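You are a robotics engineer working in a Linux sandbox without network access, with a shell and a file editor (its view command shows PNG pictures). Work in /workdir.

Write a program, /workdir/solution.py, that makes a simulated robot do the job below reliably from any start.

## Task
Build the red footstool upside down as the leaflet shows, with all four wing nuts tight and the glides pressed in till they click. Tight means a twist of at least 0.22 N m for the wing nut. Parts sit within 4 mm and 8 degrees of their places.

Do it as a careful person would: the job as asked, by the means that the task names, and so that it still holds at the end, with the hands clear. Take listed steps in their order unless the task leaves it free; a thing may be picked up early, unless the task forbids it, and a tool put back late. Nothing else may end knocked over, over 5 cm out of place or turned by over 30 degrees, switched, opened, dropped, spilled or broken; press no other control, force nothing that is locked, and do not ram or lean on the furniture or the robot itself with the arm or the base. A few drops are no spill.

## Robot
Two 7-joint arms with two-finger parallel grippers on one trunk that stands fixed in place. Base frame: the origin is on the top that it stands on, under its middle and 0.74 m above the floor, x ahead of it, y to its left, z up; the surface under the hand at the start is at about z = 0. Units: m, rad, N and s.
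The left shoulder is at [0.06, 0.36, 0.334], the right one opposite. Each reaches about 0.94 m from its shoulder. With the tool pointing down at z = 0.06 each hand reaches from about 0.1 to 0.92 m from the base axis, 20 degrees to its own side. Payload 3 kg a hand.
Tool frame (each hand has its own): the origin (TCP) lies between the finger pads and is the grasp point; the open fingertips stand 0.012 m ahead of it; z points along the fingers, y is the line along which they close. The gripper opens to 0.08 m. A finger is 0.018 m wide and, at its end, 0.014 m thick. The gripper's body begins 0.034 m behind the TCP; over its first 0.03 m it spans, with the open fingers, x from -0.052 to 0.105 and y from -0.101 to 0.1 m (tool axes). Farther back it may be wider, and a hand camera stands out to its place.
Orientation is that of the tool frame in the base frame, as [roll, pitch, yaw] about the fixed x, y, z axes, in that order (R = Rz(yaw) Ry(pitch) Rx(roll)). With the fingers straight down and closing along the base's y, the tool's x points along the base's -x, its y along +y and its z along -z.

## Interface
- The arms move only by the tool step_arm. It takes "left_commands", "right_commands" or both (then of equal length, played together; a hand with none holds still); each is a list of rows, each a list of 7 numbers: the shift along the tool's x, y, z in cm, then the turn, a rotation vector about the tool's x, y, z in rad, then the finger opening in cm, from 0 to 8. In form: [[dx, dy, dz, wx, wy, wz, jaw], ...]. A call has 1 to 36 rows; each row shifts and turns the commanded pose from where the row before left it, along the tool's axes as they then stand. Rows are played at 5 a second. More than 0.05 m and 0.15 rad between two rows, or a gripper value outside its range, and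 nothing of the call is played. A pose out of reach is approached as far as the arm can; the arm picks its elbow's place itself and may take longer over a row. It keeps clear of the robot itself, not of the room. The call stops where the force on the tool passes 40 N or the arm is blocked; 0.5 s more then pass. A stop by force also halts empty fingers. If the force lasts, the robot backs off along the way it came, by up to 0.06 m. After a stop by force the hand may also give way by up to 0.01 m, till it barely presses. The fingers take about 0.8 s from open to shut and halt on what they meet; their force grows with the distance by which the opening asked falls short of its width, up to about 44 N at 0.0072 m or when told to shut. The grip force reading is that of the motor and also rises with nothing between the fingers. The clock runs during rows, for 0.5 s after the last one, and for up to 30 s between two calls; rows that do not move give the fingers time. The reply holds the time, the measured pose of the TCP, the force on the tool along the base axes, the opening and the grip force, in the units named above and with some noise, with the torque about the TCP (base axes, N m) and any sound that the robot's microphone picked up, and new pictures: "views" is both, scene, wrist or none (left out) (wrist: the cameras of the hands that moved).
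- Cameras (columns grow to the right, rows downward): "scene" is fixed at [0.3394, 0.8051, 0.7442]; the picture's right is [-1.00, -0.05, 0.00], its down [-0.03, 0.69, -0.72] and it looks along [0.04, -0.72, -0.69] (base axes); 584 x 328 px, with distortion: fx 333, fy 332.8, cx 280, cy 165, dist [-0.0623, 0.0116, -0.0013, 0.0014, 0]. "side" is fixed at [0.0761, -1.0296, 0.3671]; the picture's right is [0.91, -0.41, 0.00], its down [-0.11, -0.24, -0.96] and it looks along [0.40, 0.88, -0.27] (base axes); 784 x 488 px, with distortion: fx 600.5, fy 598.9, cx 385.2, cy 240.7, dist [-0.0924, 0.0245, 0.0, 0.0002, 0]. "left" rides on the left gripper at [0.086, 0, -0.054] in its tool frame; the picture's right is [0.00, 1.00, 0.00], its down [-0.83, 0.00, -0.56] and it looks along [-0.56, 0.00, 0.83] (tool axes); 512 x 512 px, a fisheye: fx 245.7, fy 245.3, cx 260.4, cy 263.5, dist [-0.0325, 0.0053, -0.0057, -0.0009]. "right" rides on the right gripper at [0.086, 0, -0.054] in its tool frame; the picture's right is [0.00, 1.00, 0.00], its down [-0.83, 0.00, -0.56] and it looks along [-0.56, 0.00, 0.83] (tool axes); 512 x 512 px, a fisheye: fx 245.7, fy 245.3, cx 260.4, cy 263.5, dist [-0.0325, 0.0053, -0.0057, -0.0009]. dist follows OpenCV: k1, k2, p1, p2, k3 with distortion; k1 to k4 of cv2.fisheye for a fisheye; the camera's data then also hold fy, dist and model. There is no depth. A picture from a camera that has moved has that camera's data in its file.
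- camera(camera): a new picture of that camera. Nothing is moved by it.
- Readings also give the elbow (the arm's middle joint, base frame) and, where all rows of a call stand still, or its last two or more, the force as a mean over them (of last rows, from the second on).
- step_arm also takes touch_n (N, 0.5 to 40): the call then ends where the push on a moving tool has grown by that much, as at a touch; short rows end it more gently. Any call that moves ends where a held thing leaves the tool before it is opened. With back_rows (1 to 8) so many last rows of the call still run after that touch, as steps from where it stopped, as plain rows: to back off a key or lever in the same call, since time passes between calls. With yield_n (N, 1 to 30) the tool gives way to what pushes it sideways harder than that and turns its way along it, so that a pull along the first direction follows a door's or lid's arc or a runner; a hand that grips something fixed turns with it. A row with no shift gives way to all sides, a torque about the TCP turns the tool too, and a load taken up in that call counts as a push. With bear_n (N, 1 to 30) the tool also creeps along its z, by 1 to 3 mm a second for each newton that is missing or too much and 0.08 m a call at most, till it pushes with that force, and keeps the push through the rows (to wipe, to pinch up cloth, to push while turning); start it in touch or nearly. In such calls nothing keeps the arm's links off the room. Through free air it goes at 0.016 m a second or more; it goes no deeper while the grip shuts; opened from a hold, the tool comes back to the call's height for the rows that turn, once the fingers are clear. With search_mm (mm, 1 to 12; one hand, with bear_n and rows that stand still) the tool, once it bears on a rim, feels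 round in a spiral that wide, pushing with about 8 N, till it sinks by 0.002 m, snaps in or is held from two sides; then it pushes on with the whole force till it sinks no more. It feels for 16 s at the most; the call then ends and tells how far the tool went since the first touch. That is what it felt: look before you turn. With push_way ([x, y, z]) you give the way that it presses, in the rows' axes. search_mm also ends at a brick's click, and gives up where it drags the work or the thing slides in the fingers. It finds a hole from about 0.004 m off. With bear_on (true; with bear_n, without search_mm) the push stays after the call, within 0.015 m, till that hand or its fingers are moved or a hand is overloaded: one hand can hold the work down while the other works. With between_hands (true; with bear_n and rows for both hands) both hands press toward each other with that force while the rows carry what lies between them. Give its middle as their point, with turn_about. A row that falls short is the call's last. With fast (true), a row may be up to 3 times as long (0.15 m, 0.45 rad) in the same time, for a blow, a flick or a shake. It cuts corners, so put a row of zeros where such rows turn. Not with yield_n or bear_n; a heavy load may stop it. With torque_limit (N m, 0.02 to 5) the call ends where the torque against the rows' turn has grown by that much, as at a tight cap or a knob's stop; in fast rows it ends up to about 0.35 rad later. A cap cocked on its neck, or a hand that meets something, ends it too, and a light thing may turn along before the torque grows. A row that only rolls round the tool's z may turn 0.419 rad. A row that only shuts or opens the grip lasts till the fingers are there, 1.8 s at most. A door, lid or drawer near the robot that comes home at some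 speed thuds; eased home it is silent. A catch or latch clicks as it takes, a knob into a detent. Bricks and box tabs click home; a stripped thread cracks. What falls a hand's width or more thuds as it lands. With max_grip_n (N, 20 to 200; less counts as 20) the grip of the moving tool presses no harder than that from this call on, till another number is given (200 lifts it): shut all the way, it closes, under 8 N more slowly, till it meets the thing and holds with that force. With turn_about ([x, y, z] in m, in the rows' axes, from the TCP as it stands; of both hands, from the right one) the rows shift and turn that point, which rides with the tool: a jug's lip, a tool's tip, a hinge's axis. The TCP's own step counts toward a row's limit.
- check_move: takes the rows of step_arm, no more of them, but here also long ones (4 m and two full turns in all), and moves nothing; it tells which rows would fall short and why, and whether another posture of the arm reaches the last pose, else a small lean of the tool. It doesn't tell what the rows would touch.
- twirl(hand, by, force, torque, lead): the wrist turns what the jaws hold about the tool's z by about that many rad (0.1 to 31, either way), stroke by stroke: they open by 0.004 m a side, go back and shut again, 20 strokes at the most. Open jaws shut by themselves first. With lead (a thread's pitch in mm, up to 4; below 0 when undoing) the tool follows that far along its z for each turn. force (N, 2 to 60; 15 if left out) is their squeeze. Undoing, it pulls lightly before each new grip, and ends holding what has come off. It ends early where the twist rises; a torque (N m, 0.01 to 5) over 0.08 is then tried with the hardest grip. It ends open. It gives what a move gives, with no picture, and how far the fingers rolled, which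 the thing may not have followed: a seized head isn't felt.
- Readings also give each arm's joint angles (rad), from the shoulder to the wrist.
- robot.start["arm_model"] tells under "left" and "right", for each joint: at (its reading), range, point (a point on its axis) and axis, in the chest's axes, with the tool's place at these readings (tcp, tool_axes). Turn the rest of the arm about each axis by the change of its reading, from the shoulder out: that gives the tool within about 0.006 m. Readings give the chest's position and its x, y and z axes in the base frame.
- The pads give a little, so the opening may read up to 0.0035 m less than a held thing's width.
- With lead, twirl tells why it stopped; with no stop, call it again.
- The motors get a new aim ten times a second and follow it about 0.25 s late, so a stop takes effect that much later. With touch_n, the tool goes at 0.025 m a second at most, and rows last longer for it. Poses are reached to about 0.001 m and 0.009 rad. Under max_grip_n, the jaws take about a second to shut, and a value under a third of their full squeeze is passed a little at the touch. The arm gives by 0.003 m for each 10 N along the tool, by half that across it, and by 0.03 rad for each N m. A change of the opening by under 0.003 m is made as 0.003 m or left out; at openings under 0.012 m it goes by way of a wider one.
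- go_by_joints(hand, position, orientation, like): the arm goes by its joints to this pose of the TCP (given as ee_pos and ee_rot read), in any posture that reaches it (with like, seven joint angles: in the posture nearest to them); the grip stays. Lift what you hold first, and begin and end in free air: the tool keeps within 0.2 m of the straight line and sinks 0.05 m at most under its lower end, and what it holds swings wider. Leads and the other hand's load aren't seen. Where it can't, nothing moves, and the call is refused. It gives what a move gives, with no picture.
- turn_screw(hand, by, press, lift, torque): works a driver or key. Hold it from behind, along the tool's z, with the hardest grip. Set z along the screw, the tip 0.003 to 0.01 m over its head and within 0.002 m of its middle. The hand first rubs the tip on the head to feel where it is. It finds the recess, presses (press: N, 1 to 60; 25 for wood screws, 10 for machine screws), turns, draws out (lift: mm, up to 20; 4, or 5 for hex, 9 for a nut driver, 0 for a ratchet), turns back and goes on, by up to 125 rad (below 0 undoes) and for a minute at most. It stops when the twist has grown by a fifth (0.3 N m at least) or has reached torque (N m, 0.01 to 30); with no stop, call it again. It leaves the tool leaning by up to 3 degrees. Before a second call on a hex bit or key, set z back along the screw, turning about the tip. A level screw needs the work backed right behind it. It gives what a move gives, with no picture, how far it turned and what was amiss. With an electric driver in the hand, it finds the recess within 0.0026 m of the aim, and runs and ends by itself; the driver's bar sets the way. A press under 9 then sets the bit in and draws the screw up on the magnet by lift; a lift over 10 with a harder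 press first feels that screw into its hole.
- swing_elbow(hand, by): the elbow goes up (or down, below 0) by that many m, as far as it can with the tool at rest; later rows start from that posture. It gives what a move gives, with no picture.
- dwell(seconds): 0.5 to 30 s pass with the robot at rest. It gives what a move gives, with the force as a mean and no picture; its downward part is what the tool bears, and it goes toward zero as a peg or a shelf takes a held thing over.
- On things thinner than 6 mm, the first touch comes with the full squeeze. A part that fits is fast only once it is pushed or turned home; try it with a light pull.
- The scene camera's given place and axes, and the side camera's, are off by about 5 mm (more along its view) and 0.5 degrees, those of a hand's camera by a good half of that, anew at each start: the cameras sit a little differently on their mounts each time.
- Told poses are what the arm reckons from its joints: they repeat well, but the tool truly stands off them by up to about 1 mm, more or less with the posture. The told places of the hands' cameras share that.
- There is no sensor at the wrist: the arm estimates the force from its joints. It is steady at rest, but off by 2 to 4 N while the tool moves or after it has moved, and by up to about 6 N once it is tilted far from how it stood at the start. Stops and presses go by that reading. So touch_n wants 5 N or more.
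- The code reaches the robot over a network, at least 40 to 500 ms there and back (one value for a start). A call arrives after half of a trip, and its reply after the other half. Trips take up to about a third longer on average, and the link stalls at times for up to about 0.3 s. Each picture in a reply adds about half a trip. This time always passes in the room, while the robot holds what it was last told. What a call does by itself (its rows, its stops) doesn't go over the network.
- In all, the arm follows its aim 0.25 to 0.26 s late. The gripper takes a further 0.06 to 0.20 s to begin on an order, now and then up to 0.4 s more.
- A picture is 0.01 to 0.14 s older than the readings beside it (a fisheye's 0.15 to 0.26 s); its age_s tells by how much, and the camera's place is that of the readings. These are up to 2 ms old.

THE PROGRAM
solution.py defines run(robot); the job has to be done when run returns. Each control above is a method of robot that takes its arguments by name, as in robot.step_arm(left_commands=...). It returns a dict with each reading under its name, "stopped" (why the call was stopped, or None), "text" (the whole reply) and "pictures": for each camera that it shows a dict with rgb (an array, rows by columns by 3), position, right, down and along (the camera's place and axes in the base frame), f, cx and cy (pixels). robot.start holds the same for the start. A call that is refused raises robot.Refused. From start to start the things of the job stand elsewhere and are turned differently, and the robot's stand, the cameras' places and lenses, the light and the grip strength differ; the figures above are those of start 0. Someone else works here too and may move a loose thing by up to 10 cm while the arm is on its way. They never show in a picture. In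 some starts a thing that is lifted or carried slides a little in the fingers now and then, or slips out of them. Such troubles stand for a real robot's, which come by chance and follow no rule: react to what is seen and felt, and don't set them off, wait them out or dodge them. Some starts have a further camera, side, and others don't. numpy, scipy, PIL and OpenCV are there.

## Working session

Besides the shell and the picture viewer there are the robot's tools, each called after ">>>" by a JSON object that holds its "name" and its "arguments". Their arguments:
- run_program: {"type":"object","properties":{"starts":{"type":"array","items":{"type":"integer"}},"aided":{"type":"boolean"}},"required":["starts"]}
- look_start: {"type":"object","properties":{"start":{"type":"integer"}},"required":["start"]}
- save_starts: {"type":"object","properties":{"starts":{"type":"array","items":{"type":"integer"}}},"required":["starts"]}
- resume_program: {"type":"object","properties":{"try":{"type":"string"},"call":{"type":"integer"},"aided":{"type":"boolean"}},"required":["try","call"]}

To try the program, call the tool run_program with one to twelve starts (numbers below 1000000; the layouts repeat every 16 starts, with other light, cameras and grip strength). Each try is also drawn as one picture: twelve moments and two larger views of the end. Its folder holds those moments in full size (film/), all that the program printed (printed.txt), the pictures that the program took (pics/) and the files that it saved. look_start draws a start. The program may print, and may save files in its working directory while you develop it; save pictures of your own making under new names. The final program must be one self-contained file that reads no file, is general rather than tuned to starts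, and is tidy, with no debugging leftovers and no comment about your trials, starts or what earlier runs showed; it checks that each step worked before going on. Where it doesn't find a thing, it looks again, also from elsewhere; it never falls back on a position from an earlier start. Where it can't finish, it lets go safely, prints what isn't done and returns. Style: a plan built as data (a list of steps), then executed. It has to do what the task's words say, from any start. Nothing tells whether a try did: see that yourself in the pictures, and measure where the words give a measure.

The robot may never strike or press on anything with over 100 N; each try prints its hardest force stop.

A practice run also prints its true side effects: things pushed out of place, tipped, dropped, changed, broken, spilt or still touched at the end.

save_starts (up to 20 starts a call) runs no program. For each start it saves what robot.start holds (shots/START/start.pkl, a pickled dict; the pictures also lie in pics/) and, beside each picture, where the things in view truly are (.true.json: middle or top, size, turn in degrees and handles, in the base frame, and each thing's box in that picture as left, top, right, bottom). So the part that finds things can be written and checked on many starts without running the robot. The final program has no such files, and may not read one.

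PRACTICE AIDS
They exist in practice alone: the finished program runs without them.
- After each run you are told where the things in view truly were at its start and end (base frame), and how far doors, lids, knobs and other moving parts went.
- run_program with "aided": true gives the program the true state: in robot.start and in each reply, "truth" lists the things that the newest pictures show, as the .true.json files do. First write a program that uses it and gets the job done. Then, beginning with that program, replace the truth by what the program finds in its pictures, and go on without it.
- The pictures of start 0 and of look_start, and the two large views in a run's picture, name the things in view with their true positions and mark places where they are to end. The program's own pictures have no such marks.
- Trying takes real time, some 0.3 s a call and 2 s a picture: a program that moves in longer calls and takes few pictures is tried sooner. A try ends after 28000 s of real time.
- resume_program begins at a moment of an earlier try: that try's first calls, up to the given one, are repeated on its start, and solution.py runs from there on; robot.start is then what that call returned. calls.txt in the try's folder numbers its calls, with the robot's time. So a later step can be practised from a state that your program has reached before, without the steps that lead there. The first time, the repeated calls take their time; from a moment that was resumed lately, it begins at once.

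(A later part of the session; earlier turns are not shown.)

```bash
cd /workdir; cat src/00_head.py src/10_kin.py src/20_shapes.py src/25_parts.py
```

```text
"""Builds the red footstool upside down, as its leaflet shows."""
import copy
import itertools
from dataclasses import dataclass, field
from typing import NamedTuple

import cv2
import numpy as np
from scipy import ndimage
from scipy.sparse.csgraph import dijkstra
from scipy.spatial import cKDTree
from scipy.spatial.transform import Rotation

cv2.setNumThreads(1)
X, Y, Z = np.eye(3)
MM, DEG = 0.001, np.pi / 180
HANDS = ('left', 'right')


# ---------------------------------------------------------------- poses (4 x 4 matrices)

def pose(place=(0, 0, 0), turn=(0, 0, 0)):
    """The pose with this place and this rotation vector."""
    T = np.eye(4)
    T[:3, :3] = cv2.Rodrigues(np.array(turn, float))[0]
    T[:3, 3] = place
    return T


def turned(axis, angle):
    return pose(turn=axis * angle)


def raised(T, height):
    return pose(Z * height) @ T


def inv(T):
    out = np.zeros_like(T)
    out[..., :3, :3] = np.swapaxes(T[..., :3, :3], -1, -2)
    out[..., :3, 3] = -np.einsum('...ji,...j->...i', T[..., :3, :3], T[..., :3, 3])
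    out[..., 3, 3] = 1
    return out


def apply(T, points):
    return np.asarray(points) @ np.swapaxes(T[..., :3, :3], -1, -2) + (T[:3, 3] if T.ndim == 2 else T[..., None, :3, 3])


def rotvec(R):
    return Rotation.from_matrix(R[..., :3, :3]).as_rotvec()


def norm(v):
    return np.sqrt(np.einsum('...i,...i', v, v))


def unit(v):
    return v / np.maximum(norm(v), 1e-12)[..., None]


def gap(A, B):
    """Distance and angle between two poses."""
    return norm(A[:3, 3] - B[:3, 3]), norm(rotvec(inv(A) @ B))


def between(A, B, share):
    """The pose at this share of the straight way from A to B."""
    T = A @ pose(turn=rotvec(inv(A) @ B) * share)
    T[:3, 3] = A[:3, 3] + share * (B[:3, 3] - A[:3, 3])
    return T


def yaw_of(T):
    return np.arctan2(T[1, 0], T[0, 0])


def wrap(angle, period=2 * np.pi):
    return (angle + period / 2) % period - period / 2


def hand_down(place, yaw=0.0, pitch=0.0):
    """A tool pose with the fingers down; pitch lifts the camera, and at yaw 0 the camera is on the robot's side."""
    return pose(place, Z * yaw) @ turned(Y, np.pi) @ turned(Y, pitch)


# ---------------------------------------------------------------- the arms' kinematics

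UPPER, FORE, KINK, WRIST, FLANGE = 0.316, 0.384, 0.0825, 0.088, 0.207
LINKS = [pose((a, 0, 0), X * alpha * np.pi / 2) @ pose((0, 0, d)) for a, d, alpha in
         [(0, 0, 0), (0, 0, -1), (0, UPPER, 1), (KINK, 0, 1), (-KINK, FORE, -1), (0, 0, 1), (WRIST, 0, 1)]]
ARM_BALLS = [  # link, centre in its frame, radius
    (0, (0, -0.07, 0), 0.06), (0, (0, 0, -0.07), 0.06), (1, (0, 0, 0.07), 0.06), (1, (0, 0, 0), 0.06),
    (1, (0, -0.07, 0.02), 0.06), (1, (0, -0.13, 0), 0.06), (1, (0, -0.19, 0), 0.06), (2, (0, 0, -0.07), 0.06),
    (2, (0.04, 0.03, -0.03), 0.06), (2, (0.0825, 0.055, 0), 0.057), (3, (0, 0, 0), 0.057), (3, (0, 0, 0.055), 0.057),
    (3, (-0.05, 0.04, 0.03), 0.06), (3, (-0.0825, 0.09, 0), 0.06), (4, (0, 0, -0.23), 0.058),
    (4, (0, 0.04, -0.18), 0.05), (4, (0, 0.075, -0.13), 0.04), (4, (0, 0.085, -0.07), 0.04),
    (4, (0, 0.08, 0), 0.052), (4, (0, 0.03, 0), 0.052), (5, (0, 0, 0.005), 0.05), (5, (0.045, 0, 0), 0.05),
    (5, (0.088, 0.035, 0), 0.048), (5, (0.088, -0.015, 0), 0.048), (6, (0, 0, 0.07), 0.047),
    (6, (0.045, 0.045, 0.082), 0.028)]
BALL_LINK, BALL_CENTRE, BALL_RADIUS = (np.array(column) for column in zip(*ARM_BALLS))


def spin(angles):
    """Poses turned about z by these angles."""
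    T = np.zeros(np.shape(angles) + (4, 4))
    T[..., 0, 0] = T[..., 1, 1] = np.cos(angles)
    T[..., 1, 0] = np.sin(angles)
    T[..., 0, 1] = -T[..., 1, 0]
    T[..., 2, 2] = T[..., 3, 3] = 1
    return T


class Chain:
    """One arm's joints, in the angles that the robot reads."""

    def __init__(self, start, hand):
        model, side = start['arm_model'][hand], 1 if hand == 'right' else -1
        self.low, self.high = np.array(model['range']).T
        self.shoulder = np.array(start['chest position']) + model['point'][0]
        self.sign = np.array([side, 1, side, -1, side, -1, side])
        self.zero = np.array([0, 0, 0, 0, 0, np.pi, side * np.pi / 4])
        self.tool = pose((0, 0, FLANGE), -Z * (np.pi + side * np.pi / 4))

    def frames(self, q):
        """The frames of the seven links and of the tool, for any array of postures."""
        turns, T, out = spin(q * self.sign + self.zero), pose(self.shoulder), []
        for k in range(7):
            T = T @ LINKS[k] @ turns[..., k, :, :]
            out.append(T)
        return np.stack(out + [T @ self.tool], -3)

    def balls(self, frames):
        links = frames[..., BALL_LINK, :, :]
        return np.einsum('...ij,...j->...i', links[..., :3, :3], BALL_CENTRE) + links[..., :3, 3]

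    def slack(self, q):
        """How far postures stay inside the joints' ranges."""
        return np.minimum(q - self.low, self.high - q).min(-1)

    def postures(self, T, count=72):
        """The postures that reach a tool pose, sampled along the last joint."""
        q7 = np.linspace(self.low[6], self.high[6], count) * self.sign[6] + self.zero[6]
        sixth = T @ inv(self.tool) @ spin(-q7) @ inv(LINKS[6])
        v = np.einsum('nji,nj->ni', sixth[:, :3, :3], self.shoulder - sixth[:, :3, 3])
        a, b = np.hypot(UPPER, KINK), np.hypot(FORE, KINK)
        with np.errstate(invalid='ignore'):
            q4 = np.arccos((a * a + b * b - norm(v) ** 2) / (2 * a * b)) - np.arctan(KINK / UPPER) \
                - np.arctan(KINK / FORE) - np.pi
            u = inv(LINKS[2] @ LINKS[3] @ spin(q4) @ LINKS[4])[:, :3, 3]
            spread = np.arcsin(u[:, 2] / np.hypot(v[:, 0], v[:, 1]))
        out = []
        for q6 in (spread, np.pi - spread) - np.arctan2(v[:, 1], v[:, 0]):
            w = np.einsum('nij,nj->ni', (LINKS[5] @ spin(q6))[:, :3, :3], v)
            q5 = np.arctan2(u[:, 1], u[:, 0]) - np.arctan2(w[:, 1], w[:, 0])
            R = sixth @ inv(LINKS[3] @ spin(q4) @ LINKS[4] @ spin(q5) @ LINKS[5] @ spin(q6))
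            for s in (1, -1):
                out.append(np.stack([np.arctan2(s * R[:, 1, 2], s * R[:, 0, 2]), s * np.arccos(R[:, 2, 2].clip(-1, 1)),
                                     np.arctan2(s * R[:, 2, 1], -s * R[:, 2, 0]), q4, q5, q6, q7], 1))
        middle = (self.low + self.high) / 2
        q = middle + wrap((np.concatenate(out) - self.zero) * self.sign - middle)
        return q[self.slack(q) > 0]

    def follow(self, q, poses):
        """The postures through which the arm follows these tool poses, and by how much it misses them."""
        q, out, miss = np.array(q, float), [], 0
        for T in poses:
            for _ in range(3):
                F = self.frames(q)
                axes, tool = F[..., :7, :3, 2] * self.sign[:, None], F[..., 7, :, :]
                J = np.concatenate([np.cross(axes, tool[..., None, :3, 3] - F[..., :7, :3, 3]), axes * 0.3], -1)
                error = np.concatenate([T[:3, 3] - tool[..., :3, 3], rotvec(T @ inv(tool)) * 0.3], -1)
                step = J @ np.linalg.solve(np.swapaxes(J, -1, -2) @ J + 1e-5 * np.eye(6), error[..., None])
                q = q + step[..., 0].clip(-0.3, 0.3)
            out.append(q)
            miss = np.maximum(miss, norm(error))
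        return np.stack(out, -2), miss


# ---------------------------------------------------------------- shapes

class Solids:
    """A union of boxes and cylinders, each given as (pose, half sizes, is a cylinder along its z)."""

    def __init__(self, pieces):
        self.pieces = list(pieces)
        self.frames = np.array([p[0] for p in self.pieces]).reshape(-1, 4, 4)
        self.half = np.array([p[1] for p in self.pieces]).reshape(-1, 3)
        self.round = np.array([p[2] for p in self.pieces], bool)
        self.into = inv(self.frames)
        signs = np.array(list(itertools.product((-1, 1), repeat=3)))
        self.corners = apply(self.frames, signs * self.half[:, None]).reshape(-1, 3)

    def __add__(self, other):
        return Solids(self.pieces + other.pieces)

    def moved(self, T):
        return Solids((T @ frame, half, is_round) for frame, half, is_round in self.pieces)

    def distance(self, points):
        """The signed distance of points from the union."""
        local = np.abs(apply(self.into, points))
        over = local - self.half[:, None]
        over[self.round, :, 0] = np.hypot(local[self.round, :, 0], local[self.round, :, 1]) - self.half[self.round, :1]
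        over[self.round, :, 1] = -1
        return (norm(np.maximum(over, 0)) + np.minimum(over.max(-1), 0)).min(0)

    def nearest(self, points):
        """The distance of the nearest of these points, if it is within 4 cm."""
        points = points[((points > self.corners.min(0) - 0.04) & (points < self.corners.max(0) + 0.04)).all(1)]
        if len(points) > 400:
            rough = self.distance(points[::7])
            centres = points[::7][np.argsort(rough)[:12]]
            points = points[cKDTree(centres).query(points, distance_upper_bound=0.02)[0] < 1]
        return self.distance(points).min() if len(points) else 0.04

    def hides(self, points, eye, grow=-0.0003):
        """Which points lie behind the union, seen from the eye."""
        start = apply(self.into, points)
        way, half = apply(self.into, eye[None]) - start + 1e-12, self.half[:, None] + grow
        a, b = (-half - start) / way, (half - start) / way
        enter, leave = np.minimum(a, b).max(-1), np.maximum(a, b).min(-1)
        s, w = start[self.round, :, :2], way[self.round, :, :2]
        ww = (w * w).sum(-1)
        middle = -(s * w).sum(-1) / ww
        reach = middle ** 2 - ((s * s).sum(-1) - half[self.round, :, 0] ** 2) / ww
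        reach = np.sign(reach) * np.sqrt(np.abs(reach))
        enter[self.round] = np.maximum(enter[self.round], middle - reach)
        leave[self.round] = np.minimum(leave[self.round], middle + reach)
        return ((enter < leave) & (leave > 0) & (enter < 1)).any(0)

    def surface(self, step):
        """Points on the union's surface, at most this far apart, and their normals."""
        points, normals = [], []
        for frame, half, is_round in self.pieces:
            line = [np.linspace(-h, h, int(np.ceil(2 * h / step)) + 1) for h in half]
            faces = [(k, s) for k in ((2,) if is_round else (0, 1, 2)) for s in (-1, 1)]
            for k, s in faces:
                p = np.stack(np.meshgrid(*line[:k], [s * half[k]], *line[k + 1:]), -1).reshape(-1, 3)
                p = p[norm(p[:, :2]) < half[0]] if is_round else p
                points.append(apply(frame, p))
                normals.append(np.tile(s * frame[:3, k], (len(p), 1)))
            if is_round:
                out = np.repeat(ring(max(8, int(2 * np.pi * half[0] / step) + 1)), len(line[2]), 0)
                points.append(apply(frame, out * half[0] + np.resize(line[2], len(out))[:, None] * Z))
                normals.append(out @ frame[:3, :3].T)
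        points, normals = np.concatenate(points), np.concatenate(normals)
        outside = self.distance(points + normals * 1e-4) > 0
        return points[outside], normals[outside]


def ring(count):
    angles = np.arange(count) * 2 * np.pi / count
    return np.stack([np.cos(angles), np.sin(angles), 0 * angles], 1)


def box(x, y, z, frame=np.eye(4)):
    """A box from its spans in mm; a single number stands for a width about the middle."""
    spans = np.array([s if np.ndim(s) else (-s / 2, s / 2) for s in (x, y, z)]) * MM
    return frame @ pose(spans.mean(1)), np.abs(spans[:, 1] - spans[:, 0]) / 2, False


def rod(diameter, z, frame=np.eye(4)):
    return box(diameter, diameter, z, frame)[:2] + (True,)


def at(x=0.0, y=0.0, z=0.0):
    return pose(np.array([x, y, z]) * MM)


class Edge(NamedTuple):
    """A sample of an edge: the normals of the faces that meet there, the way out, and the colour on its inner side."""
    point: np.ndarray
    way: np.ndarray
    face: np.ndarray
    flank: np.ndarray
    out: np.ndarray
    colour: str = 'own'


class Girth(NamedTuple):
    """A sample of a round stretch, whose outline depends on where it is seen from."""
    point: np.ndarray
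    axis: np.ndarray
    radius: float
    slope: float
    colour: str


def line(a, b, face, flank, step=4.0, least=2):
    """Samples along an edge given in mm."""
    a, b = np.array(a, float), np.array(b, float)
    count = max(least, round(norm(b - a) / step))
    return [Edge((a + (b - a) * (k + 1) / (count + 1)) * MM, unit(b - a), face, flank, face + flank) for k in range(count)]


def outline(corners, z, face=Z, step=4.0, least=2, closed=True):
    """The edges round a level face, its corners given anticlockwise."""
    corners = [np.array([*c, z], float) for c in corners]
    return [e for a, b in zip(corners, corners[1:] + corners[:closed])
            for e in line(a, b, face, unit(np.cross(b - a, Z)), step, least)]


def uprights(corners, low, high, which=range(4)):
    """The upright edges of a prism at these of its corners."""
    corners = np.array([(*c, 0) for c in corners], float)
    flanks = unit(np.cross(np.roll(corners, -1, 0) - corners, Z))
    return [e for k in which for e in line(corners[k] + low * Z, corners[k] + high * Z, flanks[k - 1], flanks[k])]


def rectangle(width, depth, x=0.0, y=0.0):
    return [(x + i * width / 2, y + j * depth / 2) for i, j in ((1, 1), (-1, 1), (-1, -1), (1, -1))]


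def circle(diameter, z, face=Z, x=0.0, y=0.0, count=16):
    return [Edge((out * diameter / 2 + (x, y, z)) * MM, np.cross(Z, out), face, out, face + out) for out in ring(count)]


def marking(edges, colour, side=1):
    """These edges as the rim of a hole or a patch of this colour in their first face."""
    return [e._replace(flank=e.face, out=side * e.flank, colour=colour) for e in edges]


def carried(edges, T):
    return [Edge(apply(T, e.point), *(T[:3, :3] @ v for v in e[1:5]), e.colour) for e in edges]


def turning(start, end, frame=np.eye(4), step=4.0, colour='own'):
    """Samples of a cone along the frame's z, from one (height, diameter) in mm to another."""
    (z0, d0), (z1, d1), count = start, end, max(1, round((end[0] - start[0]) / step))
    return [Girth(apply(frame, Z * (z0 + s * (z1 - z0)) * MM), frame[:3, 2], (d0 + s * (d1 - d0)) * MM / 2,
                  (d1 - d0) / (z1 - z0) / 2, colour) for s in (np.arange(count) + 0.5) / count]


class Shape:
    """A kind of thing: its solids for collisions, and its edges and round stretches for the cameras."""

    def __init__(self, name, colour, pieces, edges=(), girths=(), step=0.004):
        self.name, self.colour, self.solids = name, colour, Solids(pieces)
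        self.edges, self.girths = Edge(*map(np.array, zip(*edges))) if edges else None, None
        if girths:
            self.girths = Girth(*map(np.array, zip(*girths)))
        self.cloud, self.normals = self.solids.surface(step)
        self.middle = (self.cloud.min(0) + self.cloud.max(0)) / 2
        self.radius = norm(self.cloud - self.middle).max()

    def lines(self, eye):
        """The edges that face the eye: points, directions, ways out, whether on the outline, and inner colours."""
        e, g = self.edges, self.girths
        facing = np.stack([(unit(eye - e.point) * n).sum(1) for n in (e.face, e.flank)])
        rim = facing.min(0) < 0
        colour = np.where(rim | (e.colour != 'own'), e.colour, 'any')
        parts = [[a[facing.max(0) > 0.08] for a in (e.point, e.way, e.out, rim, colour)]]
        if g is not None:
            above = ((eye - g.point) * g.axis).sum(1)
            aside = eye - g.point - above[:, None] * g.axis
            cos = ((g.radius + g.slope * above) / np.maximum(norm(aside), 1e-9)).clip(-1, 1)[:, None]
            for side in (-1, 1):
                out = unit(aside) * cos + side * np.cross(g.axis, unit(aside)) * np.sqrt(1 - cos ** 2)
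                columns = g.point + out * g.radius[:, None], unit(g.axis + out * g.slope[:, None]), out, above < 9, g.colour
                parts.append([a[np.abs(cos[:, 0]) < 0.9] for a in columns])
        return [np.concatenate(column) for column in zip(*parts)]


@dataclass(eq=False)
class Body:
    shape: Shape
    T: np.ndarray
    score: float = 0.0

    @property
    def middle(self):
        return apply(self.T, self.shape.middle)


def hand_solids(opening):
    """The gripper with its camera, in the tool frame."""
    inner = opening / MM / 2
    camera = at(91, 0, -63) @ turned(Y, -34 * DEG)
    pieces = [box(47, 206, (-108, -34)), box(64, 120, (-108, -62)), box((-53, -20), 30, (-78, -41)),
              box(28, 28, 25, camera), box(60, 12, 10, at(55, 0, -82) @ turned(Y, -22 * DEG)), rod(90, (-160, -104))]
    for s in (-1, 1):
        pieces += [box(18, (s * inner, s * (inner + 14.5)), (-2, 12)),
                   box(20, (s * inner, s * (inner + 20)), (-15, -2)),
                   box(22, (s * inner, s * (inner + 27)), (-36, -15))]
    return Solids(pieces)


# ---------------------------------------------------------------- the parts (mm, z up from the foot, as they are built in)

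FELT, FELT_X, FELT_Y, FELT_RIM = 67.2, 275.0, 205.0, 67.4
CORD, CORD_X, CORD_Y, CORD_Z = 8.0, 140.65, 105.7, 65.0
SOCKET_X, SOCKET_Y, SOCKET = 110.0, 75.0, 21.7
STUD, STUD_X, STUD_Y, LOW_STUD, HIGH_STUD = 5.2, 58.0, 40.0, 126.0, 138.0
TENON, TENON_TOP, BLOCK, BLOCK_TOP, LEG_TOP = 20.0, 13.5, 44.0, 62.5, 178.0
SLOT, SLOT_FOOT, SLOT_DEPTH = 9.5, 21.0, 8.0
SHAFT_LOW, SHAFT_HIGH, BEAD, BORE = 28.5, 21.5, 24.3, 5.5
RAIL, RAIL_TOP, TONGUE, TONGUE_FOOT, TONGUE_LENGTH = 16.0, 47.6, 7.4, 10.0, 6.7
NOTCH, NOTCH_FOOT = 26.6, 35.3
CLEAT, CLEAT_TOP, CLEAT_HOLE = 24.0, 11.8, 7.4
HUB_LOW, HUB_HIGH, HUB_TOP, NUT_HOLE, WING = 14.0, 12.0, 11.0, 6.0, 3.5
STEM, STEM_TOP, CAP, CAP_FACE, FACE_TOP, GLIDE_TOP = 5.4, 13.0, 24.0, 23.6, 19.6, 22.0
PLATE_SIDE, PLATE_TOP, PLATE_PITCH, PLATE_HOLE = 149.5, 20.5, 39.0, 22.8
BAR_LENGTH, BAR_WIDTH, BAR_TOP, BAR_PITCH = 200.0, 36.0, 18.0, 53.5
CORNERS = list(itertools.product((1, -1), repeat=2))
STUDS = [(STUD_X, 0, LOW_STUD), (-STUD_X, 0, LOW_STUD), (0, STUD_Y, HIGH_STUD), (0, -STUD_Y, HIGH_STUD)]


def make_top():
    edges = [e for e in marking(outline(rectangle(FELT_X, FELT_Y), FELT_RIM, step=8), 'red', -1)
             if abs(e.point[0]) < 0.125 or abs(e.point[1]) < 0.09]
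    for i, j in CORNERS:
        edges += marking(outline(rectangle(SOCKET, SOCKET, i * SOCKET_X, j * SOCKET_Y), FELT, step=3), 'wood')
    pieces, girths = [box(286, 216, (0, FELT))], []
    for x, y, z in STUDS:
        pieces.append(rod(STUD, (FELT, z), at(x, y)))
        girths += turning((FELT + 4, STUD), (z - 2, STUD), at(x, y), colour='any')
    for s in (-1, 1):
        for frame, end in ((at(s * CORD_X, 0, CORD_Z) @ turned(X, np.pi / 2), CORD_Y),
                           (at(0, s * CORD_Y, CORD_Z) @ turned(Y, np.pi / 2), CORD_X)):
            girths += turning((15 - end, CORD), (end - 15, CORD), frame, step=8)
    return Shape('top', 'red', pieces, edges, girths)


def make_leg():
    b, s, d = BLOCK / 2, SLOT / 2, BLOCK / 2 - SLOT_DEPTH
    slotted = [(b, b), (s, b), (s, d), (-s, d), (-s, b), (-b, b), (-b, -b), (b, -b), (b, -s), (d, -s), (d, s), (b, s)]
    edges = outline(rectangle(TENON, TENON), 0, -Z) + outline(slotted, BLOCK_TOP) + outline(rectangle(BLOCK, BLOCK), TENON_TOP, -Z)
    edges += uprights(rectangle(TENON, TENON), 0, TENON_TOP) + uprights(rectangle(BLOCK, BLOCK), TENON_TOP, BLOCK_TOP)
    for side, (face, across) in itertools.product((-1, 1), ((X, Y), (Y, X))):
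        foot = face * b + across * side * s
        edges += marking(line(foot + Z * SLOT_FOOT, foot + Z * BLOCK_TOP, face, across * side), 'dark')
    edges += circle(BEAD, LEG_TOP) + marking(circle(BORE, LEG_TOP, count=10), 'dark')
    tall = (TENON_TOP, BLOCK_TOP)
    pieces = [box(TENON, TENON, (0, TENON_TOP)), box((-b, d), (-b, d), tall), box(BLOCK, BLOCK, (TENON_TOP, SLOT_FOOT)),
              box((s, b), (s, b), tall), box((-b, -s), (d, b), tall), box((d, b), (-b, -s), tall),
              rod(SHAFT_LOW, (BLOCK_TOP, 100)), rod(SHAFT_LOW * 0.6 + SHAFT_HIGH * 0.4, (100, 135)), rod(BEAD, (135, LEG_TOP))]
    return Shape('leg', 'wood', pieces, edges, turning((85, SHAFT_LOW), (165, SHAFT_HIGH)))


def make_rail(name, length, notch):
    end, n = length / 2 - TONGUE_LENGTH, notch / 2
    edges = outline(rectangle(2 * end, RAIL), 0, -Z) + uprights(rectangle(2 * end, RAIL), 0, RAIL_TOP)
    pieces = [box(2 * end, RAIL, (0, NOTCH_FOOT))]
    for half in (np.eye(4), turned(Z, np.pi)):
        rim = [(n, -RAIL / 2), (end, -RAIL / 2), (end, -TONGUE / 2), (length / 2, -TONGUE / 2)]
        rim += [(x, -y) for x, y in rim[::-1]]
        part = [e for e in outline(rim, RAIL_TOP) if notch or e.point[0] > 1e-6] + uprights(rim, TONGUE_FOOT, RAIL_TOP, (3, 4))
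        part += [e for e in outline(rectangle(length, TONGUE), TONGUE_FOOT, -Z) if e.point[0] > end * MM]
        if notch:
            part += uprights(rim, NOTCH_FOOT, RAIL_TOP, (0, 7)) + line((-n, RAIL / 2, NOTCH_FOOT), (n, RAIL / 2, NOTCH_FOOT), Z, Y)
        edges += carried(part, half)
        pieces += [box((n, end), RAIL, (0, RAIL_TOP), half), box((end, length / 2), TONGUE, (TONGUE_FOOT, RAIL_TOP), half)]
    return Shape(name, 'wood', pieces, edges)


def make_board(name, length, width, height, holes):
    corners = rectangle(length, width)
    edges = outline(corners, height, step=6) + outline(corners, 0, -Z, step=6) + uprights(corners, 0, height)
    return Shape(name, 'wood', [box(length, width, (0, height))], edges + marking(holes, 'dark'))


def make_cleat(name, length, pitch):
    holes = [e for x in (-pitch, pitch) for z, face in ((CLEAT_TOP, Z), (0, -Z)) for e in circle(CLEAT_HOLE, z, face, x, count=12)]
    return make_board(name, length, CLEAT, CLEAT_TOP, holes)


def make_nut():
    upright = at(0, 0, 0) @ turned(X, np.pi / 2)
    edges = circle(HUB_LOW, 0, -Z, count=12) + circle(HUB_HIGH, HUB_TOP, count=12) + marking(circle(NUT_HOLE, HUB_TOP, count=10), 'dark')
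    pieces = [rod((HUB_LOW + HUB_HIGH) / 2, (0, HUB_TOP))]
    wing = [(6.5, 3), (14, 8), (17.5, 14.5), (16.5, 19.5), (13, 21), (9.5, 19), (5.5, 11)]
    for half in (np.eye(4), turned(Z, np.pi)):
        for s in (-1, 1):
            edges += carried(outline(wing, s * WING / 2, s * Z, step=3, least=1, closed=False), half @ upright)
        pieces += [box(16, WING, 9.5, half @ at(10.5, 0, 12.5) @ turned(Y, -55 * DEG))]
    return Shape('wing nut', 'brass', pieces, edges, turning((0, HUB_LOW), (HUB_TOP, HUB_HIGH), step=3), step=0.002)


def make_glide():
    edges = marking(circle(CAP_FACE, FACE_TOP, count=32) + circle(CAP, STEM_TOP, -Z, count=32), 'white')
    pieces = [rod(STEM, (0, STEM_TOP)), rod(CAP, (STEM_TOP, FACE_TOP - 0.5)), rod(CAP - 10, (STEM_TOP, GLIDE_TOP))]
    return Shape('glide', 'white', pieces, edges, step=0.002)


def make_leaflet():
    slope = turned(Y, -60 * DEG)
    pieces = [box((0, 305), 420, (-3, 0), slope), box((0, 268), 420, (0, 3), at(195) @ turned(Y, -99 * DEG))]
    return Shape('leaflet', 'white', pieces, carried(outline(rectangle(305, 420, 152.5), 0, step=12), slope), step=0.008)


LEAFLET = make_leaflet()
TOP, LEG, NUT, GLIDE = make_top(), make_leg(), make_nut(), make_glide()
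LONG_RAIL, NOTCHED_RAIL = make_rail('long rail', 187, 0), make_rail('notched rail', 117, NOTCH)
LONG_CLEAT, SHORT_CLEAT = make_cleat('long cleat', 236, STUD_X), make_cleat('short cleat', 166, STUD_Y)
PLATE = make_board('holder plate', PLATE_SIDE, PLATE_SIDE, PLATE_TOP, [
    e for i, j in CORNERS for e in outline(rectangle(PLATE_HOLE, PLATE_HOLE, i * PLATE_PITCH, j * PLATE_PITCH), PLATE_TOP)])
BAR = make_board('holder bar', BAR_LENGTH, BAR_WIDTH, BAR_TOP, [
    e for k in range(4) for e in circle(8, BAR_TOP, Z, (k - 1.5) * BAR_PITCH, count=8)])
```

```bash
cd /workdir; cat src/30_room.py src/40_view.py
```

```text
# ---------------------------------------------------------------- clearances and paths

BASE_BALLS = np.array([(0, 0, 0.03, 0.075), (0, 0, 0.09, 0.068), (-0.08, 0, 0.03, 0.09), (0, 0, 0.15, 0.06),
                       (0, 0, 0.21, 0.06)])
HAND_BALLS = np.array([(0, -0.07, -0.07, 0.05), (0, 0, -0.07, 0.055), (0, 0.07, -0.07, 0.05), (0.085, 0, -0.065, 0.03),
                       (0, -0.04, -0.01, 0.028), (0, 0.04, -0.01, 0.028)])
FAR = 0.04          # clearances are told up to here
OWN_MARGIN = 0.012  # kept from the robot itself on top of any other margin
WALL = 0.86


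class Room:
    """What one arm has to keep clear of, while the other stands still."""

    def __init__(self, arm, other, bodies):
        self.chain, self.refused = arm.chain, arm.refused
        self.cloud = np.concatenate([apply(b.T, b.shape.cloud) for b in bodies])
        self.owners = np.concatenate([np.full(len(b.shape.cloud), id(b)) for b in bodies])
        self.tree = cKDTree(self.cloud, balanced_tree=False)
        frames = other.chain.frames(other.q)
        bases = [BASE_BALLS[:, :3] + a.chain.shoulder * (1, 1, 0) for a in (arm, other)]
        self.balls = np.concatenate(bases + [other.chain.balls(frames), apply(frames[7], HAND_BALLS[:, :3])])
        self.radii = np.concatenate([BASE_BALLS[:, 3], BASE_BALLS[:, 3], BALL_RADIUS, HAND_BALLS[:, 3]])

    def around_tool(self, T, solids, but=None, table=0.0):
        """The clearance of solids that ride on the tool from all things but one, and from the table, eased by table."""
        corners = apply(T, solids.corners)
        least = min(FAR, corners[:, 2].min() + table, WALL - corners[:, 0].max())
        low, high = corners.min(0) - FAR, corners.max(0) + FAR
        near = np.flatnonzero(self.cloud[:, 2] > low[2])
        near = near[((self.cloud[near] > low) & (self.cloud[near] < high)).all(1) & (self.owners[near] != id(but))]
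        return min(least, solids.nearest(apply(inv(T), self.cloud[near])))

    def around_arm(self, postures, solids):
        """The clearance of the links from things, and of the links and the tool from the robot itself."""
        frames = self.chain.frames(postures)
        balls, tools = self.chain.balls(frames), inv(frames[:, 7])
        moving, near_end, far_end = BALL_LINK > 1, BALL_LINK < 2, BALL_LINK > 3
        things = self.tree.query(balls[:, moving], distance_upper_bound=0.07 + FAR)[0]
        things = np.minimum(things, np.minimum(balls[:, moving, 2], WALL - balls[:, moving, 0])) - BALL_RADIUS[moving]
        fixed = np.concatenate([np.broadcast_to(self.balls, (len(balls),) + self.balls.shape), balls[:, near_end]], 1)
        radii = np.concatenate([self.radii, BALL_RADIUS[near_end]])
        far = norm(balls[:, far_end, None] - fixed[:, None]) - BALL_RADIUS[far_end, None] - radii
        elbow = norm(balls[:, moving & ~far_end, None] - self.balls) - BALL_RADIUS[moving & ~far_end, None] - self.radii
        tool = solids.distance(apply(tools, fixed).reshape(-1, 3)).reshape(len(balls), -1) - radii
        own = np.minimum.reduce([far.min((1, 2)), elbow.min((1, 2)), tool.min(1)]) - OWN_MARGIN
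        return np.minimum(things.min(1), own).clip(max=FAR)

    def around(self, postures, solids):
        tools = self.chain.frames(postures)[:, 7]
        return np.minimum(self.around_arm(postures, solids), [self.around_tool(T, solids) for T in tools])

    def column(self, T, high, solids, but, near, margin):
        """The best posture from which the tool goes straight down by high to T, with its cost, or None."""
        postures = self.chain.postures(T, 48)
        postures = postures[self.chain.slack(postures) > 0.06]
        least = FAR
        for height in np.linspace(0, high, int(high / 0.02) + 2) if len(postures) else ():
            least = min(least, self.around_tool(raised(T, height), solids, but, table=0.008))
            if least < margin:
                return None
        costs = 0.6 * (1 - self.chain.slack(postures) / 0.5).clip(0) ** 2 + 0.1 * np.abs(postures[:, 2]) + 0.03 * norm(postures - near)
        order = np.argsort(costs)
        order = np.concatenate([order[:12:2], order[12::max(1, len(order) // 10)]])
        if not len(order):
            return None
        way, miss = self.chain.follow(postures[order], [raised(T, h) for h in np.linspace(0, high, 5)])
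        good = (miss < 0.001) & (self.chain.slack(way).min(1) > 0.05) & (np.abs(np.diff(way, axis=1)).max((1, 2)) < 0.2 + high)
        if not good.any():
            return None
        way, costs = way[good], costs[order][good]
        room = self.around_arm(way[:, ::2].reshape(-1, 7), solids).reshape(-1, 3).min(1)
        costs += 1.5 * (1 - room / 0.03).clip(0) ** 2 + 0.6 * (1 - self.chain.slack(way).min(1) / 0.3).clip(0) ** 2 + 9 * (room < 0.002)
        best = costs.argmin()
        return (way[best, -1], costs[best] + 1.5 * max(0, 1 - least / 0.012) ** 2) if room[best] >= 0.002 else None

    def free_between(self, a, b, solids, margins):
        """Whether the move by joints from posture a to b is one that the robot takes, and keeps its margins."""
        if any(np.abs(move - (a, b)).max() < 0.15 for move in self.refused):
            return False
        tools = self.chain.frames(np.linspace(a, b, 9))[:, 7]
        length = norm(np.diff(apply(tools, solids.corners), axis=0)).sum(0).max()
        shares = np.linspace(0, 1, int(length / 0.025) + 3)
        postures = a + shares[:, None] * (b - a)
        tools = self.chain.frames(postures)[:, 7]
        places = tools[:, :3, 3]
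        if norm(places - np.linspace(places[0], places[-1], len(places))).max() > 0.17 \
                or places[:, 2].min() < places[[0, -1], 2].min() - 0.04:
            return False
        need = np.minimum(margins[0] + shares * length * 0.15, margins[1] + (1 - shares) * length * 0.15).clip(max=0.025)
        if (self.around_arm(postures, solids) < need - 0.01).any():
            return False
        return all(self.around_tool(tools[k], solids) >= need[k] for k in np.argsort(np.abs(shares - 0.5)))

    def stations(self, start, goal, rng, count):
        """Postures to pass through: above the two ends, in the open, and at random."""
        out = []
        for q, other in ((start, goal), (goal, start)):
            T = self.chain.frames(q)[7]
            outward = unit((T[:3, 3] - self.chain.shoulder) * (1, 1, 0))
            stretch = 0.5 - norm((T[:3, 3] - self.chain.shoulder)[:2])
            for height, share in itertools.product((0.08, 0.17, 0.28), (0, 0.6)):
                way = [pose((Z * height + outward * stretch * share) * s) @ T for s in np.linspace(0.2, 1, 5)]
                out.append(self.chain.follow(q, way)[0][-1])
            out += [np.append(station[:6], other[6]) for station in out[-4:]]
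        out += [a + s * (b - a) for a, b in zip(out[:6], out[10:16]) for s in (0.33, 0.67)]
        for _ in range(count):
            out.append(start + rng.random() * (goal - start) + rng.normal(size=7) * (0.4, 0.4, 0.4, 0.4, 0.5, 0.5, 0.5))
        out = np.array(out)
        return out[self.chain.slack(out) > 0.03]

    def path(self, start, goal, solids, rng):
        """Postures that lead to the goal by free moves of the joints, or None."""
        ends = (self.around(np.array([start, goal]), solids) - 0.002).clip(max=0.025)
        if self.free_between(start, goal, solids, ends):
            return [goal]
        for count in (0, 60, 200):
            stations = self.stations(start, goal, rng, count)
            room = self.around(stations, solids)
            nodes = np.concatenate([[start, goal], stations[room > 0.015]])
            margins = np.concatenate([ends, (room[room > 0.015] - 0.002).clip(max=0.025)])
            cost, tried = np.abs(nodes[:, None] - nodes).max(-1) + 0.3 * norm(nodes[:, None] - nodes) + 0.7, set()
            cost[0, 1] = cost[1, 0] = 0
            while len(tried) < 150 + 3 * count:
                length, after = dijkstra(cost, indices=1, return_predecessors=True)
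                if np.isinf(length[0]):
                    break
                route = [0]
                while route[-1] != 1:
                    route.append(after[route[-1]])
                for i, j in zip(route, route[1:]):
                    if (i, j) not in tried and not self.free_between(nodes[i], nodes[j], solids, margins[[i, j]]):
                        cost[i, j] = cost[j, i] = 0
                    tried |= {(i, j), (j, i)}
                    if cost[i, j] == 0:
                        break
                else:
                    return list(nodes[route[1:]])
        return None


# ---------------------------------------------------------------- pictures

TONES = np.array([(1 / 3, 1 / 3, 1 / 3), (1, 0, -1), (1, -1, 0)], np.float32)  # brightness, warmth, redness
RIM = 250  # px; the fisheye's picture ends here


def ramp(value, low, high):
    return ((value - low) / (high - low)).clip(0, 1)


def likeness(colour, tones):
    """How far tones, with the table's brightness as 1, look like a colour."""
    light, warm, red = np.moveaxis(tones, -1, 0)
    warm, red = warm / (light + 0.1), red / (light + 0.1)
    if colour == 'wood':
        return ramp(warm, 0.12, 0.26) * ramp(red - 0.7 * warm, 0.04, -0.02)
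    if colour == 'brass':
        return ramp(warm, 0.15, 0.35) * ramp(red - 0.41 * warm, 0.04, 0.0)
    if colour == 'red':
        return ramp(red, 0.15, 0.35) * ramp(red - 0.7 * warm, -0.02, 0.03)
    if colour == 'white':
        return ramp(light, 1.0, 1.3) * ramp(np.abs(warm), 0.3, 0.18)
    return ramp(np.abs(warm) + np.abs(red), 0.16, 0.08) * ramp(light, 0.3, 0.5)  # grey


@dataclass
class Lens:
    """How a hand's camera truly sits, against where it is told to be, and its colour cast."""
    shift: np.ndarray = field(default_factory=lambda: np.zeros(6))
    gains: np.ndarray = field(default_factory=lambda: np.ones(3, np.float32))


class View:
    """One picture of a hand's camera, with what of the robot stands in the way."""

    def __init__(self, picture, lens, tool, opening, balls):
        self.rgb, self.lens, self.tool, self.balls = picture['rgb'], lens, tool, balls
        self.told = pose(picture['position'])
        left, _, right = np.linalg.svd(np.array([picture['right'], picture['down'], picture['along']]).T)
        self.told[:3, :3] = left @ right
        self.focus, self.centre = np.array([picture['f'], picture['fy']]), np.array([picture['cx'], picture['cy']])
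        self.bend = np.append(picture['dist'][::-1], 1)
        self.hand = Solids(p for p in hand_solids(opening).pieces if p[0][0, 3] < 0.03).moved(tool)
        self.shift = np.zeros(6)
        self.develop()

    def develop(self):
        tones = (self.rgb * self.lens.gains) @ TONES.T
        light, warm, _ = tones[40:330:4, 60:450:4].reshape(-1, 3).T
        grey = np.abs(warm) < 0.12 * light
        self.tones = tones / max(60, np.percentile(light[grey], 70) if grey.any() else 0)

    @property
    def T(self):
        shift = self.lens.shift + self.shift
        return self.told @ pose(shift[:3], shift[3:])

    def project(self, points):
        c = apply(inv(self.T), points)
        off = np.maximum(norm(c[..., :2]), 1e-9)
        angle = np.arctan2(off, c[..., 2]).clip(max=1.3)
        return self.centre + self.focus * c[..., :2] * (angle * np.polyval(self.bend, angle ** 2) / off)[..., None]

    def rays(self, pixels):
        flat = (pixels - self.centre) / self.focus
        angle = off = np.maximum(norm(flat), 1e-9)
        for _ in range(6):
            angle = (off / np.polyval(self.bend, angle ** 2)).clip(max=1.3)
        return np.concatenate([flat * (np.sin(angle) / off)[..., None], np.cos(angle)[..., None]], -1) @ self.T[:3, :3].T

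    def read(self, pixels, image=None):
        image, flat = self.tones if image is None else image, np.float32(pixels).reshape(-1, 2)
        rows = np.resize(flat, (len(flat) // 1024 + 1, 1024, 2))
        values = cv2.remap(image, rows, None, cv2.INTER_LINEAR, borderMode=cv2.BORDER_REPLICATE)
        return values.reshape(-1, *image.shape[2:])[:len(flat)].reshape(pixels.shape[:-1] + image.shape[2:])

    def depths(self, bodies):
        """How far the view reaches before it meets the robot or these bodies, for each square of 4 pixels."""
        eye, size = self.T[:3, 3], self.rgb.shape[0] // 4
        way = self.rays(np.mgrid[:size, :size][::-1].reshape(2, -1).T * 4 + 1.5)
        to = self.balls[:, :3] - eye
        along = way @ to.T
        hit = (norm(to) ** 2 - along ** 2 < self.balls[:, 3] ** 2) & (along > -self.balls[:, 3])
        depth = np.where(hit, along - self.balls[:, 3], 9).min(1)
        depth[self.hand.hides(eye + 0.25 * way, eye, 0.001)] = 0
        for body in bodies:
            cloud = apply(body.T, body.shape.cloud)
            column, row = (self.project(cloud) // 4).astype(int).clip(0, size - 1).T
            np.minimum.at(depth, row * size + column, norm(cloud - eye))
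        depth[norm(np.mgrid[:size, :size].reshape(2, -1).T * 4 + 2 - 2.0 * size) > RIM] = 0
        return cv2.erode(np.float32(depth).reshape(size, size), np.ones((3, 3), np.uint8))

    def shows(self, points, bodies=(), grow=0.0):
        """Which points are in the picture, and hidden neither by the robot nor by these bodies."""
        seen, eye = norm(self.project(points) - np.array(self.rgb.shape[1::-1]) / 2) < RIM, self.T[:3, 3]
        if not seen.any():
            return seen
        way, depth = unit(points - eye), norm(points - eye)

        def meet(spheres):
            to = spheres[:, :3] - eye
            along = way @ to.T
            return (norm(to) ** 2 - along ** 2 < spheres[:, 3] ** 2) & (along > -spheres[:, 3]), along - depth[:, None]

        hit, beyond = meet(self.balls)
        seen &= ~(hit & (beyond < 0)).any(1)
        seen[seen] = ~self.hand.hides(points[seen], eye, 0.001)
        spheres = np.array([(*b.middle, b.shape.radius + grow) for b in bodies]).reshape(-1, 4)
        hit, beyond = meet(spheres)
        hit &= beyond < spheres[:, 3]
        for k in np.flatnonzero(hit[seen].any(0)):
            test, into = seen & hit[:, k], inv(bodies[k].T)
            seen[test] = ~bodies[k].shape.solids.hides(apply(into, points[test]), apply(into, eye), grow)
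        return seen


# ---------------------------------------------------------------- fitting models to the edges in pictures

class Trace:
    """The edges that a body should show in a view, and how strong the picture's edges are across each."""
    STEP = 0.5

    def __init__(self, body, view, others, reach):
        self.body, self.view, shape, eye = body, view, body.shape, apply(inv(body.T), view.T[:3, 3])
        point, way, out, rim, colour = shape.lines(eye)
        across = unit(np.cross(way, eye - point))
        across *= np.where((across * out).sum(1) < 0, -1, 1)[:, None]
        keep = (norm(np.cross(way, unit(eye - point))) > 0.3) & ~shape.solids.hides(point + across * 3e-4 * rim[:, None], eye, -4e-4)
        keep[keep] = view.shows(apply(body.T, point[keep]), [b for b in others if b is not body], 5e-4)
        self.local, self.rim, colour = point[keep], rim[keep], colour[keep]
        self.points, way, across = apply(body.T, self.local), way[keep] @ body.T[:3, :3].T, across[keep] @ body.T[:3, :3].T
        self.pixels, ahead, aside = view.project(self.points + np.stack([0 * way, way, across]) * 1e-4)
        along = unit(ahead - self.pixels)
        self.normals = along[:, ::-1] * (1, -1)
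        scale = ((aside - self.pixels) * self.normals).sum(1) / 1e-4
        self.normals *= np.sign(scale)[:, None]
        self.pull = across * np.abs(scale)[:, None]  # px across the edge for each metre that the point moves
        self.offsets = np.arange(-reach, reach + 0.1, self.STEP)
        wide = np.arange(-reach - 2, reach + 2.1, self.STEP)
        tones = view.read(self.pixels[:, None, None] + wide[:, None, None] * self.normals[:, None, None]
                          + np.array([-1, 0, 1])[:, None] * along[:, None, None]).mean(2)
        self.inside, self.outside = tones[:, :-8], tones[:, 8:]
        level = tones[:, :, 0].mean(1, keepdims=True) + 0.25
        self.strength = norm(tones[:, 5:-3] - tones[:, 3:-5]) / level
        for name in set(colour) - {'any'}:
            inside, outside = self.inside[colour == name], self.outside[colour == name]
            if name == 'dark':
                proper = ramp((outside[..., 0] + 0.05) / (inside[..., 0] + 0.05), 1.0, 1.15)
            else:
                inside, outside = (likeness(shape.colour if name == 'own' else name, t) for t in (inside, outside))
                proper = inside * (1 - 0.6 * outside)
            self.strength[colour == name] *= 0.15 + 0.85 * proper
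        self.firm = np.where(colour == 'any', 0.5, 1.0)

    def __len__(self):
        return len(self.points)

    def by_body(self):
        """How the edges move across themselves as the body shifts and turns about its middle, in base axes."""
        return np.hstack([self.pull, np.cross(self.points - self.body.middle, self.pull)])

    def by_camera(self):
        T = self.view.T
        return -np.hstack([self.pull @ T[:3, :3], np.cross(self.points - T[:3, 3], self.pull) @ T[:3, :3]])

    def peaks(self, width):
        """The likeliest edge near each sample: how far off it is, and how clear from 0 to 1."""
        s, rows = self.strength, np.arange(len(self))
        crest = (s[:, 1:-1] >= s[:, :-2]) & (s[:, 1:-1] > s[:, 2:])
        k = (crest * s[:, 1:-1] * np.exp(-0.5 * (self.offsets[1:-1] / width) ** 2)).argmax(1)
        a, b, c = (s[rows, k + i] for i in range(3))
        found = self.offsets[k + 1] + self.STEP * (0.5 * (a - c) / np.minimum(a - 2 * b + c, -1e-6)).clip(-1, 1)
        return found, crest[rows, k] * ramp(b, 0.03, 0.2)


def nudge(body, step):
    middle = body.middle
    body.T = pose(middle + step[:3], step[3:]) @ pose(-middle) @ body.T


def strayed(body, home):
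    """The step that has led from the pose home to the body's."""
    return np.concatenate([body.middle - apply(home, body.shape.middle), rotvec(body.T @ inv(home))])


def leeway(shift, turn, axes=np.eye(3)):
    """Six steps (columns) by which a pose may be off: mm and degrees, along and about these axes."""
    return np.kron(np.eye(2), axes[:3, :3]) * np.concatenate([np.ones(3) * shift * MM, np.ones(3) * turn * DEG])


def seek(body, views, others, free):
    """Moves the body to where its edges match best within about twice its leeway."""
    traces = [t for t in (Trace(body, v, others, 0) for v in views) if len(t)]
    if not traces:
        return
    reach = int(np.clip(2.2 * np.percentile(np.concatenate([norm(t.by_body() @ free) for t in traces]), 90), 3, 40))
    traces = [Trace(body, t.view, others, reach) for t in traces]
    moves = np.concatenate([t.by_body() @ free for t in traces]) / Trace.STEP
    strength = np.tanh(np.concatenate([t.strength for t in traces]) / 0.25)
    pick = np.random.default_rng(0).permutation(len(moves))[:300]
    moves, strength, rng = np.float32(moves[pick]), strength[pick], np.random.default_rng(1)
    trials, starts = np.vstack([np.zeros(6), rng.normal(size=(1500, 6))]), np.arange(len(pick)) * strength.shape[1]
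    for spread in (0.4, 0.2, 0.1, 0.05, 0):
        blurred = ndimage.gaussian_filter1d(strength, max(1.0, spread * reach * 0.6), axis=1)
        blurred[:, [0, -1]] = blurred.mean()
        index = (np.float32(trials) @ moves.T + reach / Trace.STEP + 0.5).clip(0, strength.shape[1] - 1).astype(np.int32)
        worth = blurred.ravel()[index + starts].mean(1) * (1 - 0.006 * (trials ** 2).sum(1))
        best = trials[np.argsort(-worth)[:25]]
        trials = np.vstack([best, np.repeat(best, 24, 0) + rng.normal(size=(600, 6)) * spread])
    nudge(body, free @ best[0])


def equations(trace, width):
    """Offsets of the picture's edges from the model's, and the weights that they deserve."""
    found, clear = trace.peaks(width)
    return found, clear * trace.firm / (1 + (found / (0.4 * width)) ** 2) ** 2


def fit(body, views, others, free, coarse=True):
    """Fits the body's pose to the views within its leeway; its score becomes the share of its outline that is seen."""
    home = body.T
    if coarse:
        seek(body, views, others, free)
    for width in (2.5, 1.8, 1.3, 1.3):
        traces = [t for t in (Trace(body, v, others, 4) for v in views) if len(t)]
        if not traces:
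            body.score = 0.0
            return body
        views, J = [t.view for t in traces], np.concatenate([t.by_body() for t in traces]) @ free
        found, weight = np.hstack([equations(t, width) for t in traces])
        nudge(body, free @ np.linalg.solve(J.T * weight @ J + np.eye(6), J.T * weight @ found
                                           - np.linalg.solve(free, strayed(body, home))))
    found, clear = np.hstack([t.peaks(1.3) for t in traces])
    worth = np.concatenate([t.firm ** 2 for t in traces])[:, None] \
        * (unit(np.concatenate([t.pull for t in traces])) @ body.T[:3, :3]) ** 2
    met, due = np.sqrt(clear) * ramp(np.abs(found), 1.5, 0.7) @ worth, worth.sum(0)
    overall = met.sum() / (due.sum() + 3)
    body.score = float(overall + ((met + 2 * overall) / (due + 2)).min()) / 2
    return body


def calibrate(bodies, views, others, widths=(4, 3, 2.5, 2, 1.5, 1.3, 1.3)):
    """Fits bodies that rest on the table and the places of the cameras together."""
    lenses, homes = list({id(v.lens): v.lens for v in views}.values()), [b.T for b in bodies]
    owners = bodies + lenses + views
    column = {id(owner): 6 * k + np.arange(6) for k, owner in enumerate(owners)}
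    spread = np.concatenate([np.diag(leeway((5, 5, 0.1), (0.05, 0.05, 5)))] * len(bodies)
                            + [np.diag(leeway(4, 0.3))] * len(lenses) + [np.diag(leeway(0.1, 0.02))] * len(views))
    for width in widths:
        state = np.concatenate([strayed(b, home) for b, home in zip(bodies, homes)] + [o.shift for o in lenses + views])
        H, g = np.diag(spread ** -2), -state / spread ** 2
        for body, view in itertools.product(bodies, views):
            trace = Trace(body, view, others, int(2 * width) + 1)
            if len(trace):
                found, weight = equations(trace, width)
                J = np.hstack([trace.by_body(), trace.by_camera(), trace.by_camera()])
                k = np.concatenate([column[id(owner)] for owner in (body, view.lens, view)])
                H[np.ix_(k, k)] += J.T * weight @ J
                g[k] += J.T * weight @ found
        steps = np.linalg.solve(H, g).reshape(-1, 6)
        for body, step in zip(bodies, steps):
            nudge(body, step)
        for owner, step in zip(lenses + views, steps[len(bodies):]):
            owner.shift = owner.shift + step


def balance(views):
    """Takes the colour cast out of one camera's views: the table is grey."""
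    table = np.stack(np.meshgrid(np.arange(0.08, 0.56, 0.02), np.arange(-0.44, 0.45, 0.02), [0]), -1).reshape(-1, 3)
    colours = np.concatenate([v.read(v.project(table[v.shows(table)]), v.rgb) for v in views]) + 1.0
    casts = np.log(colours / colours.mean(1, keepdims=True))
    usual = norm(casts - np.median(casts, 0)) < 0.08
    views[0].lens.gains = np.float32(np.exp(-np.median(casts[usual], 0)))
    for view in views:
        view.develop()
```

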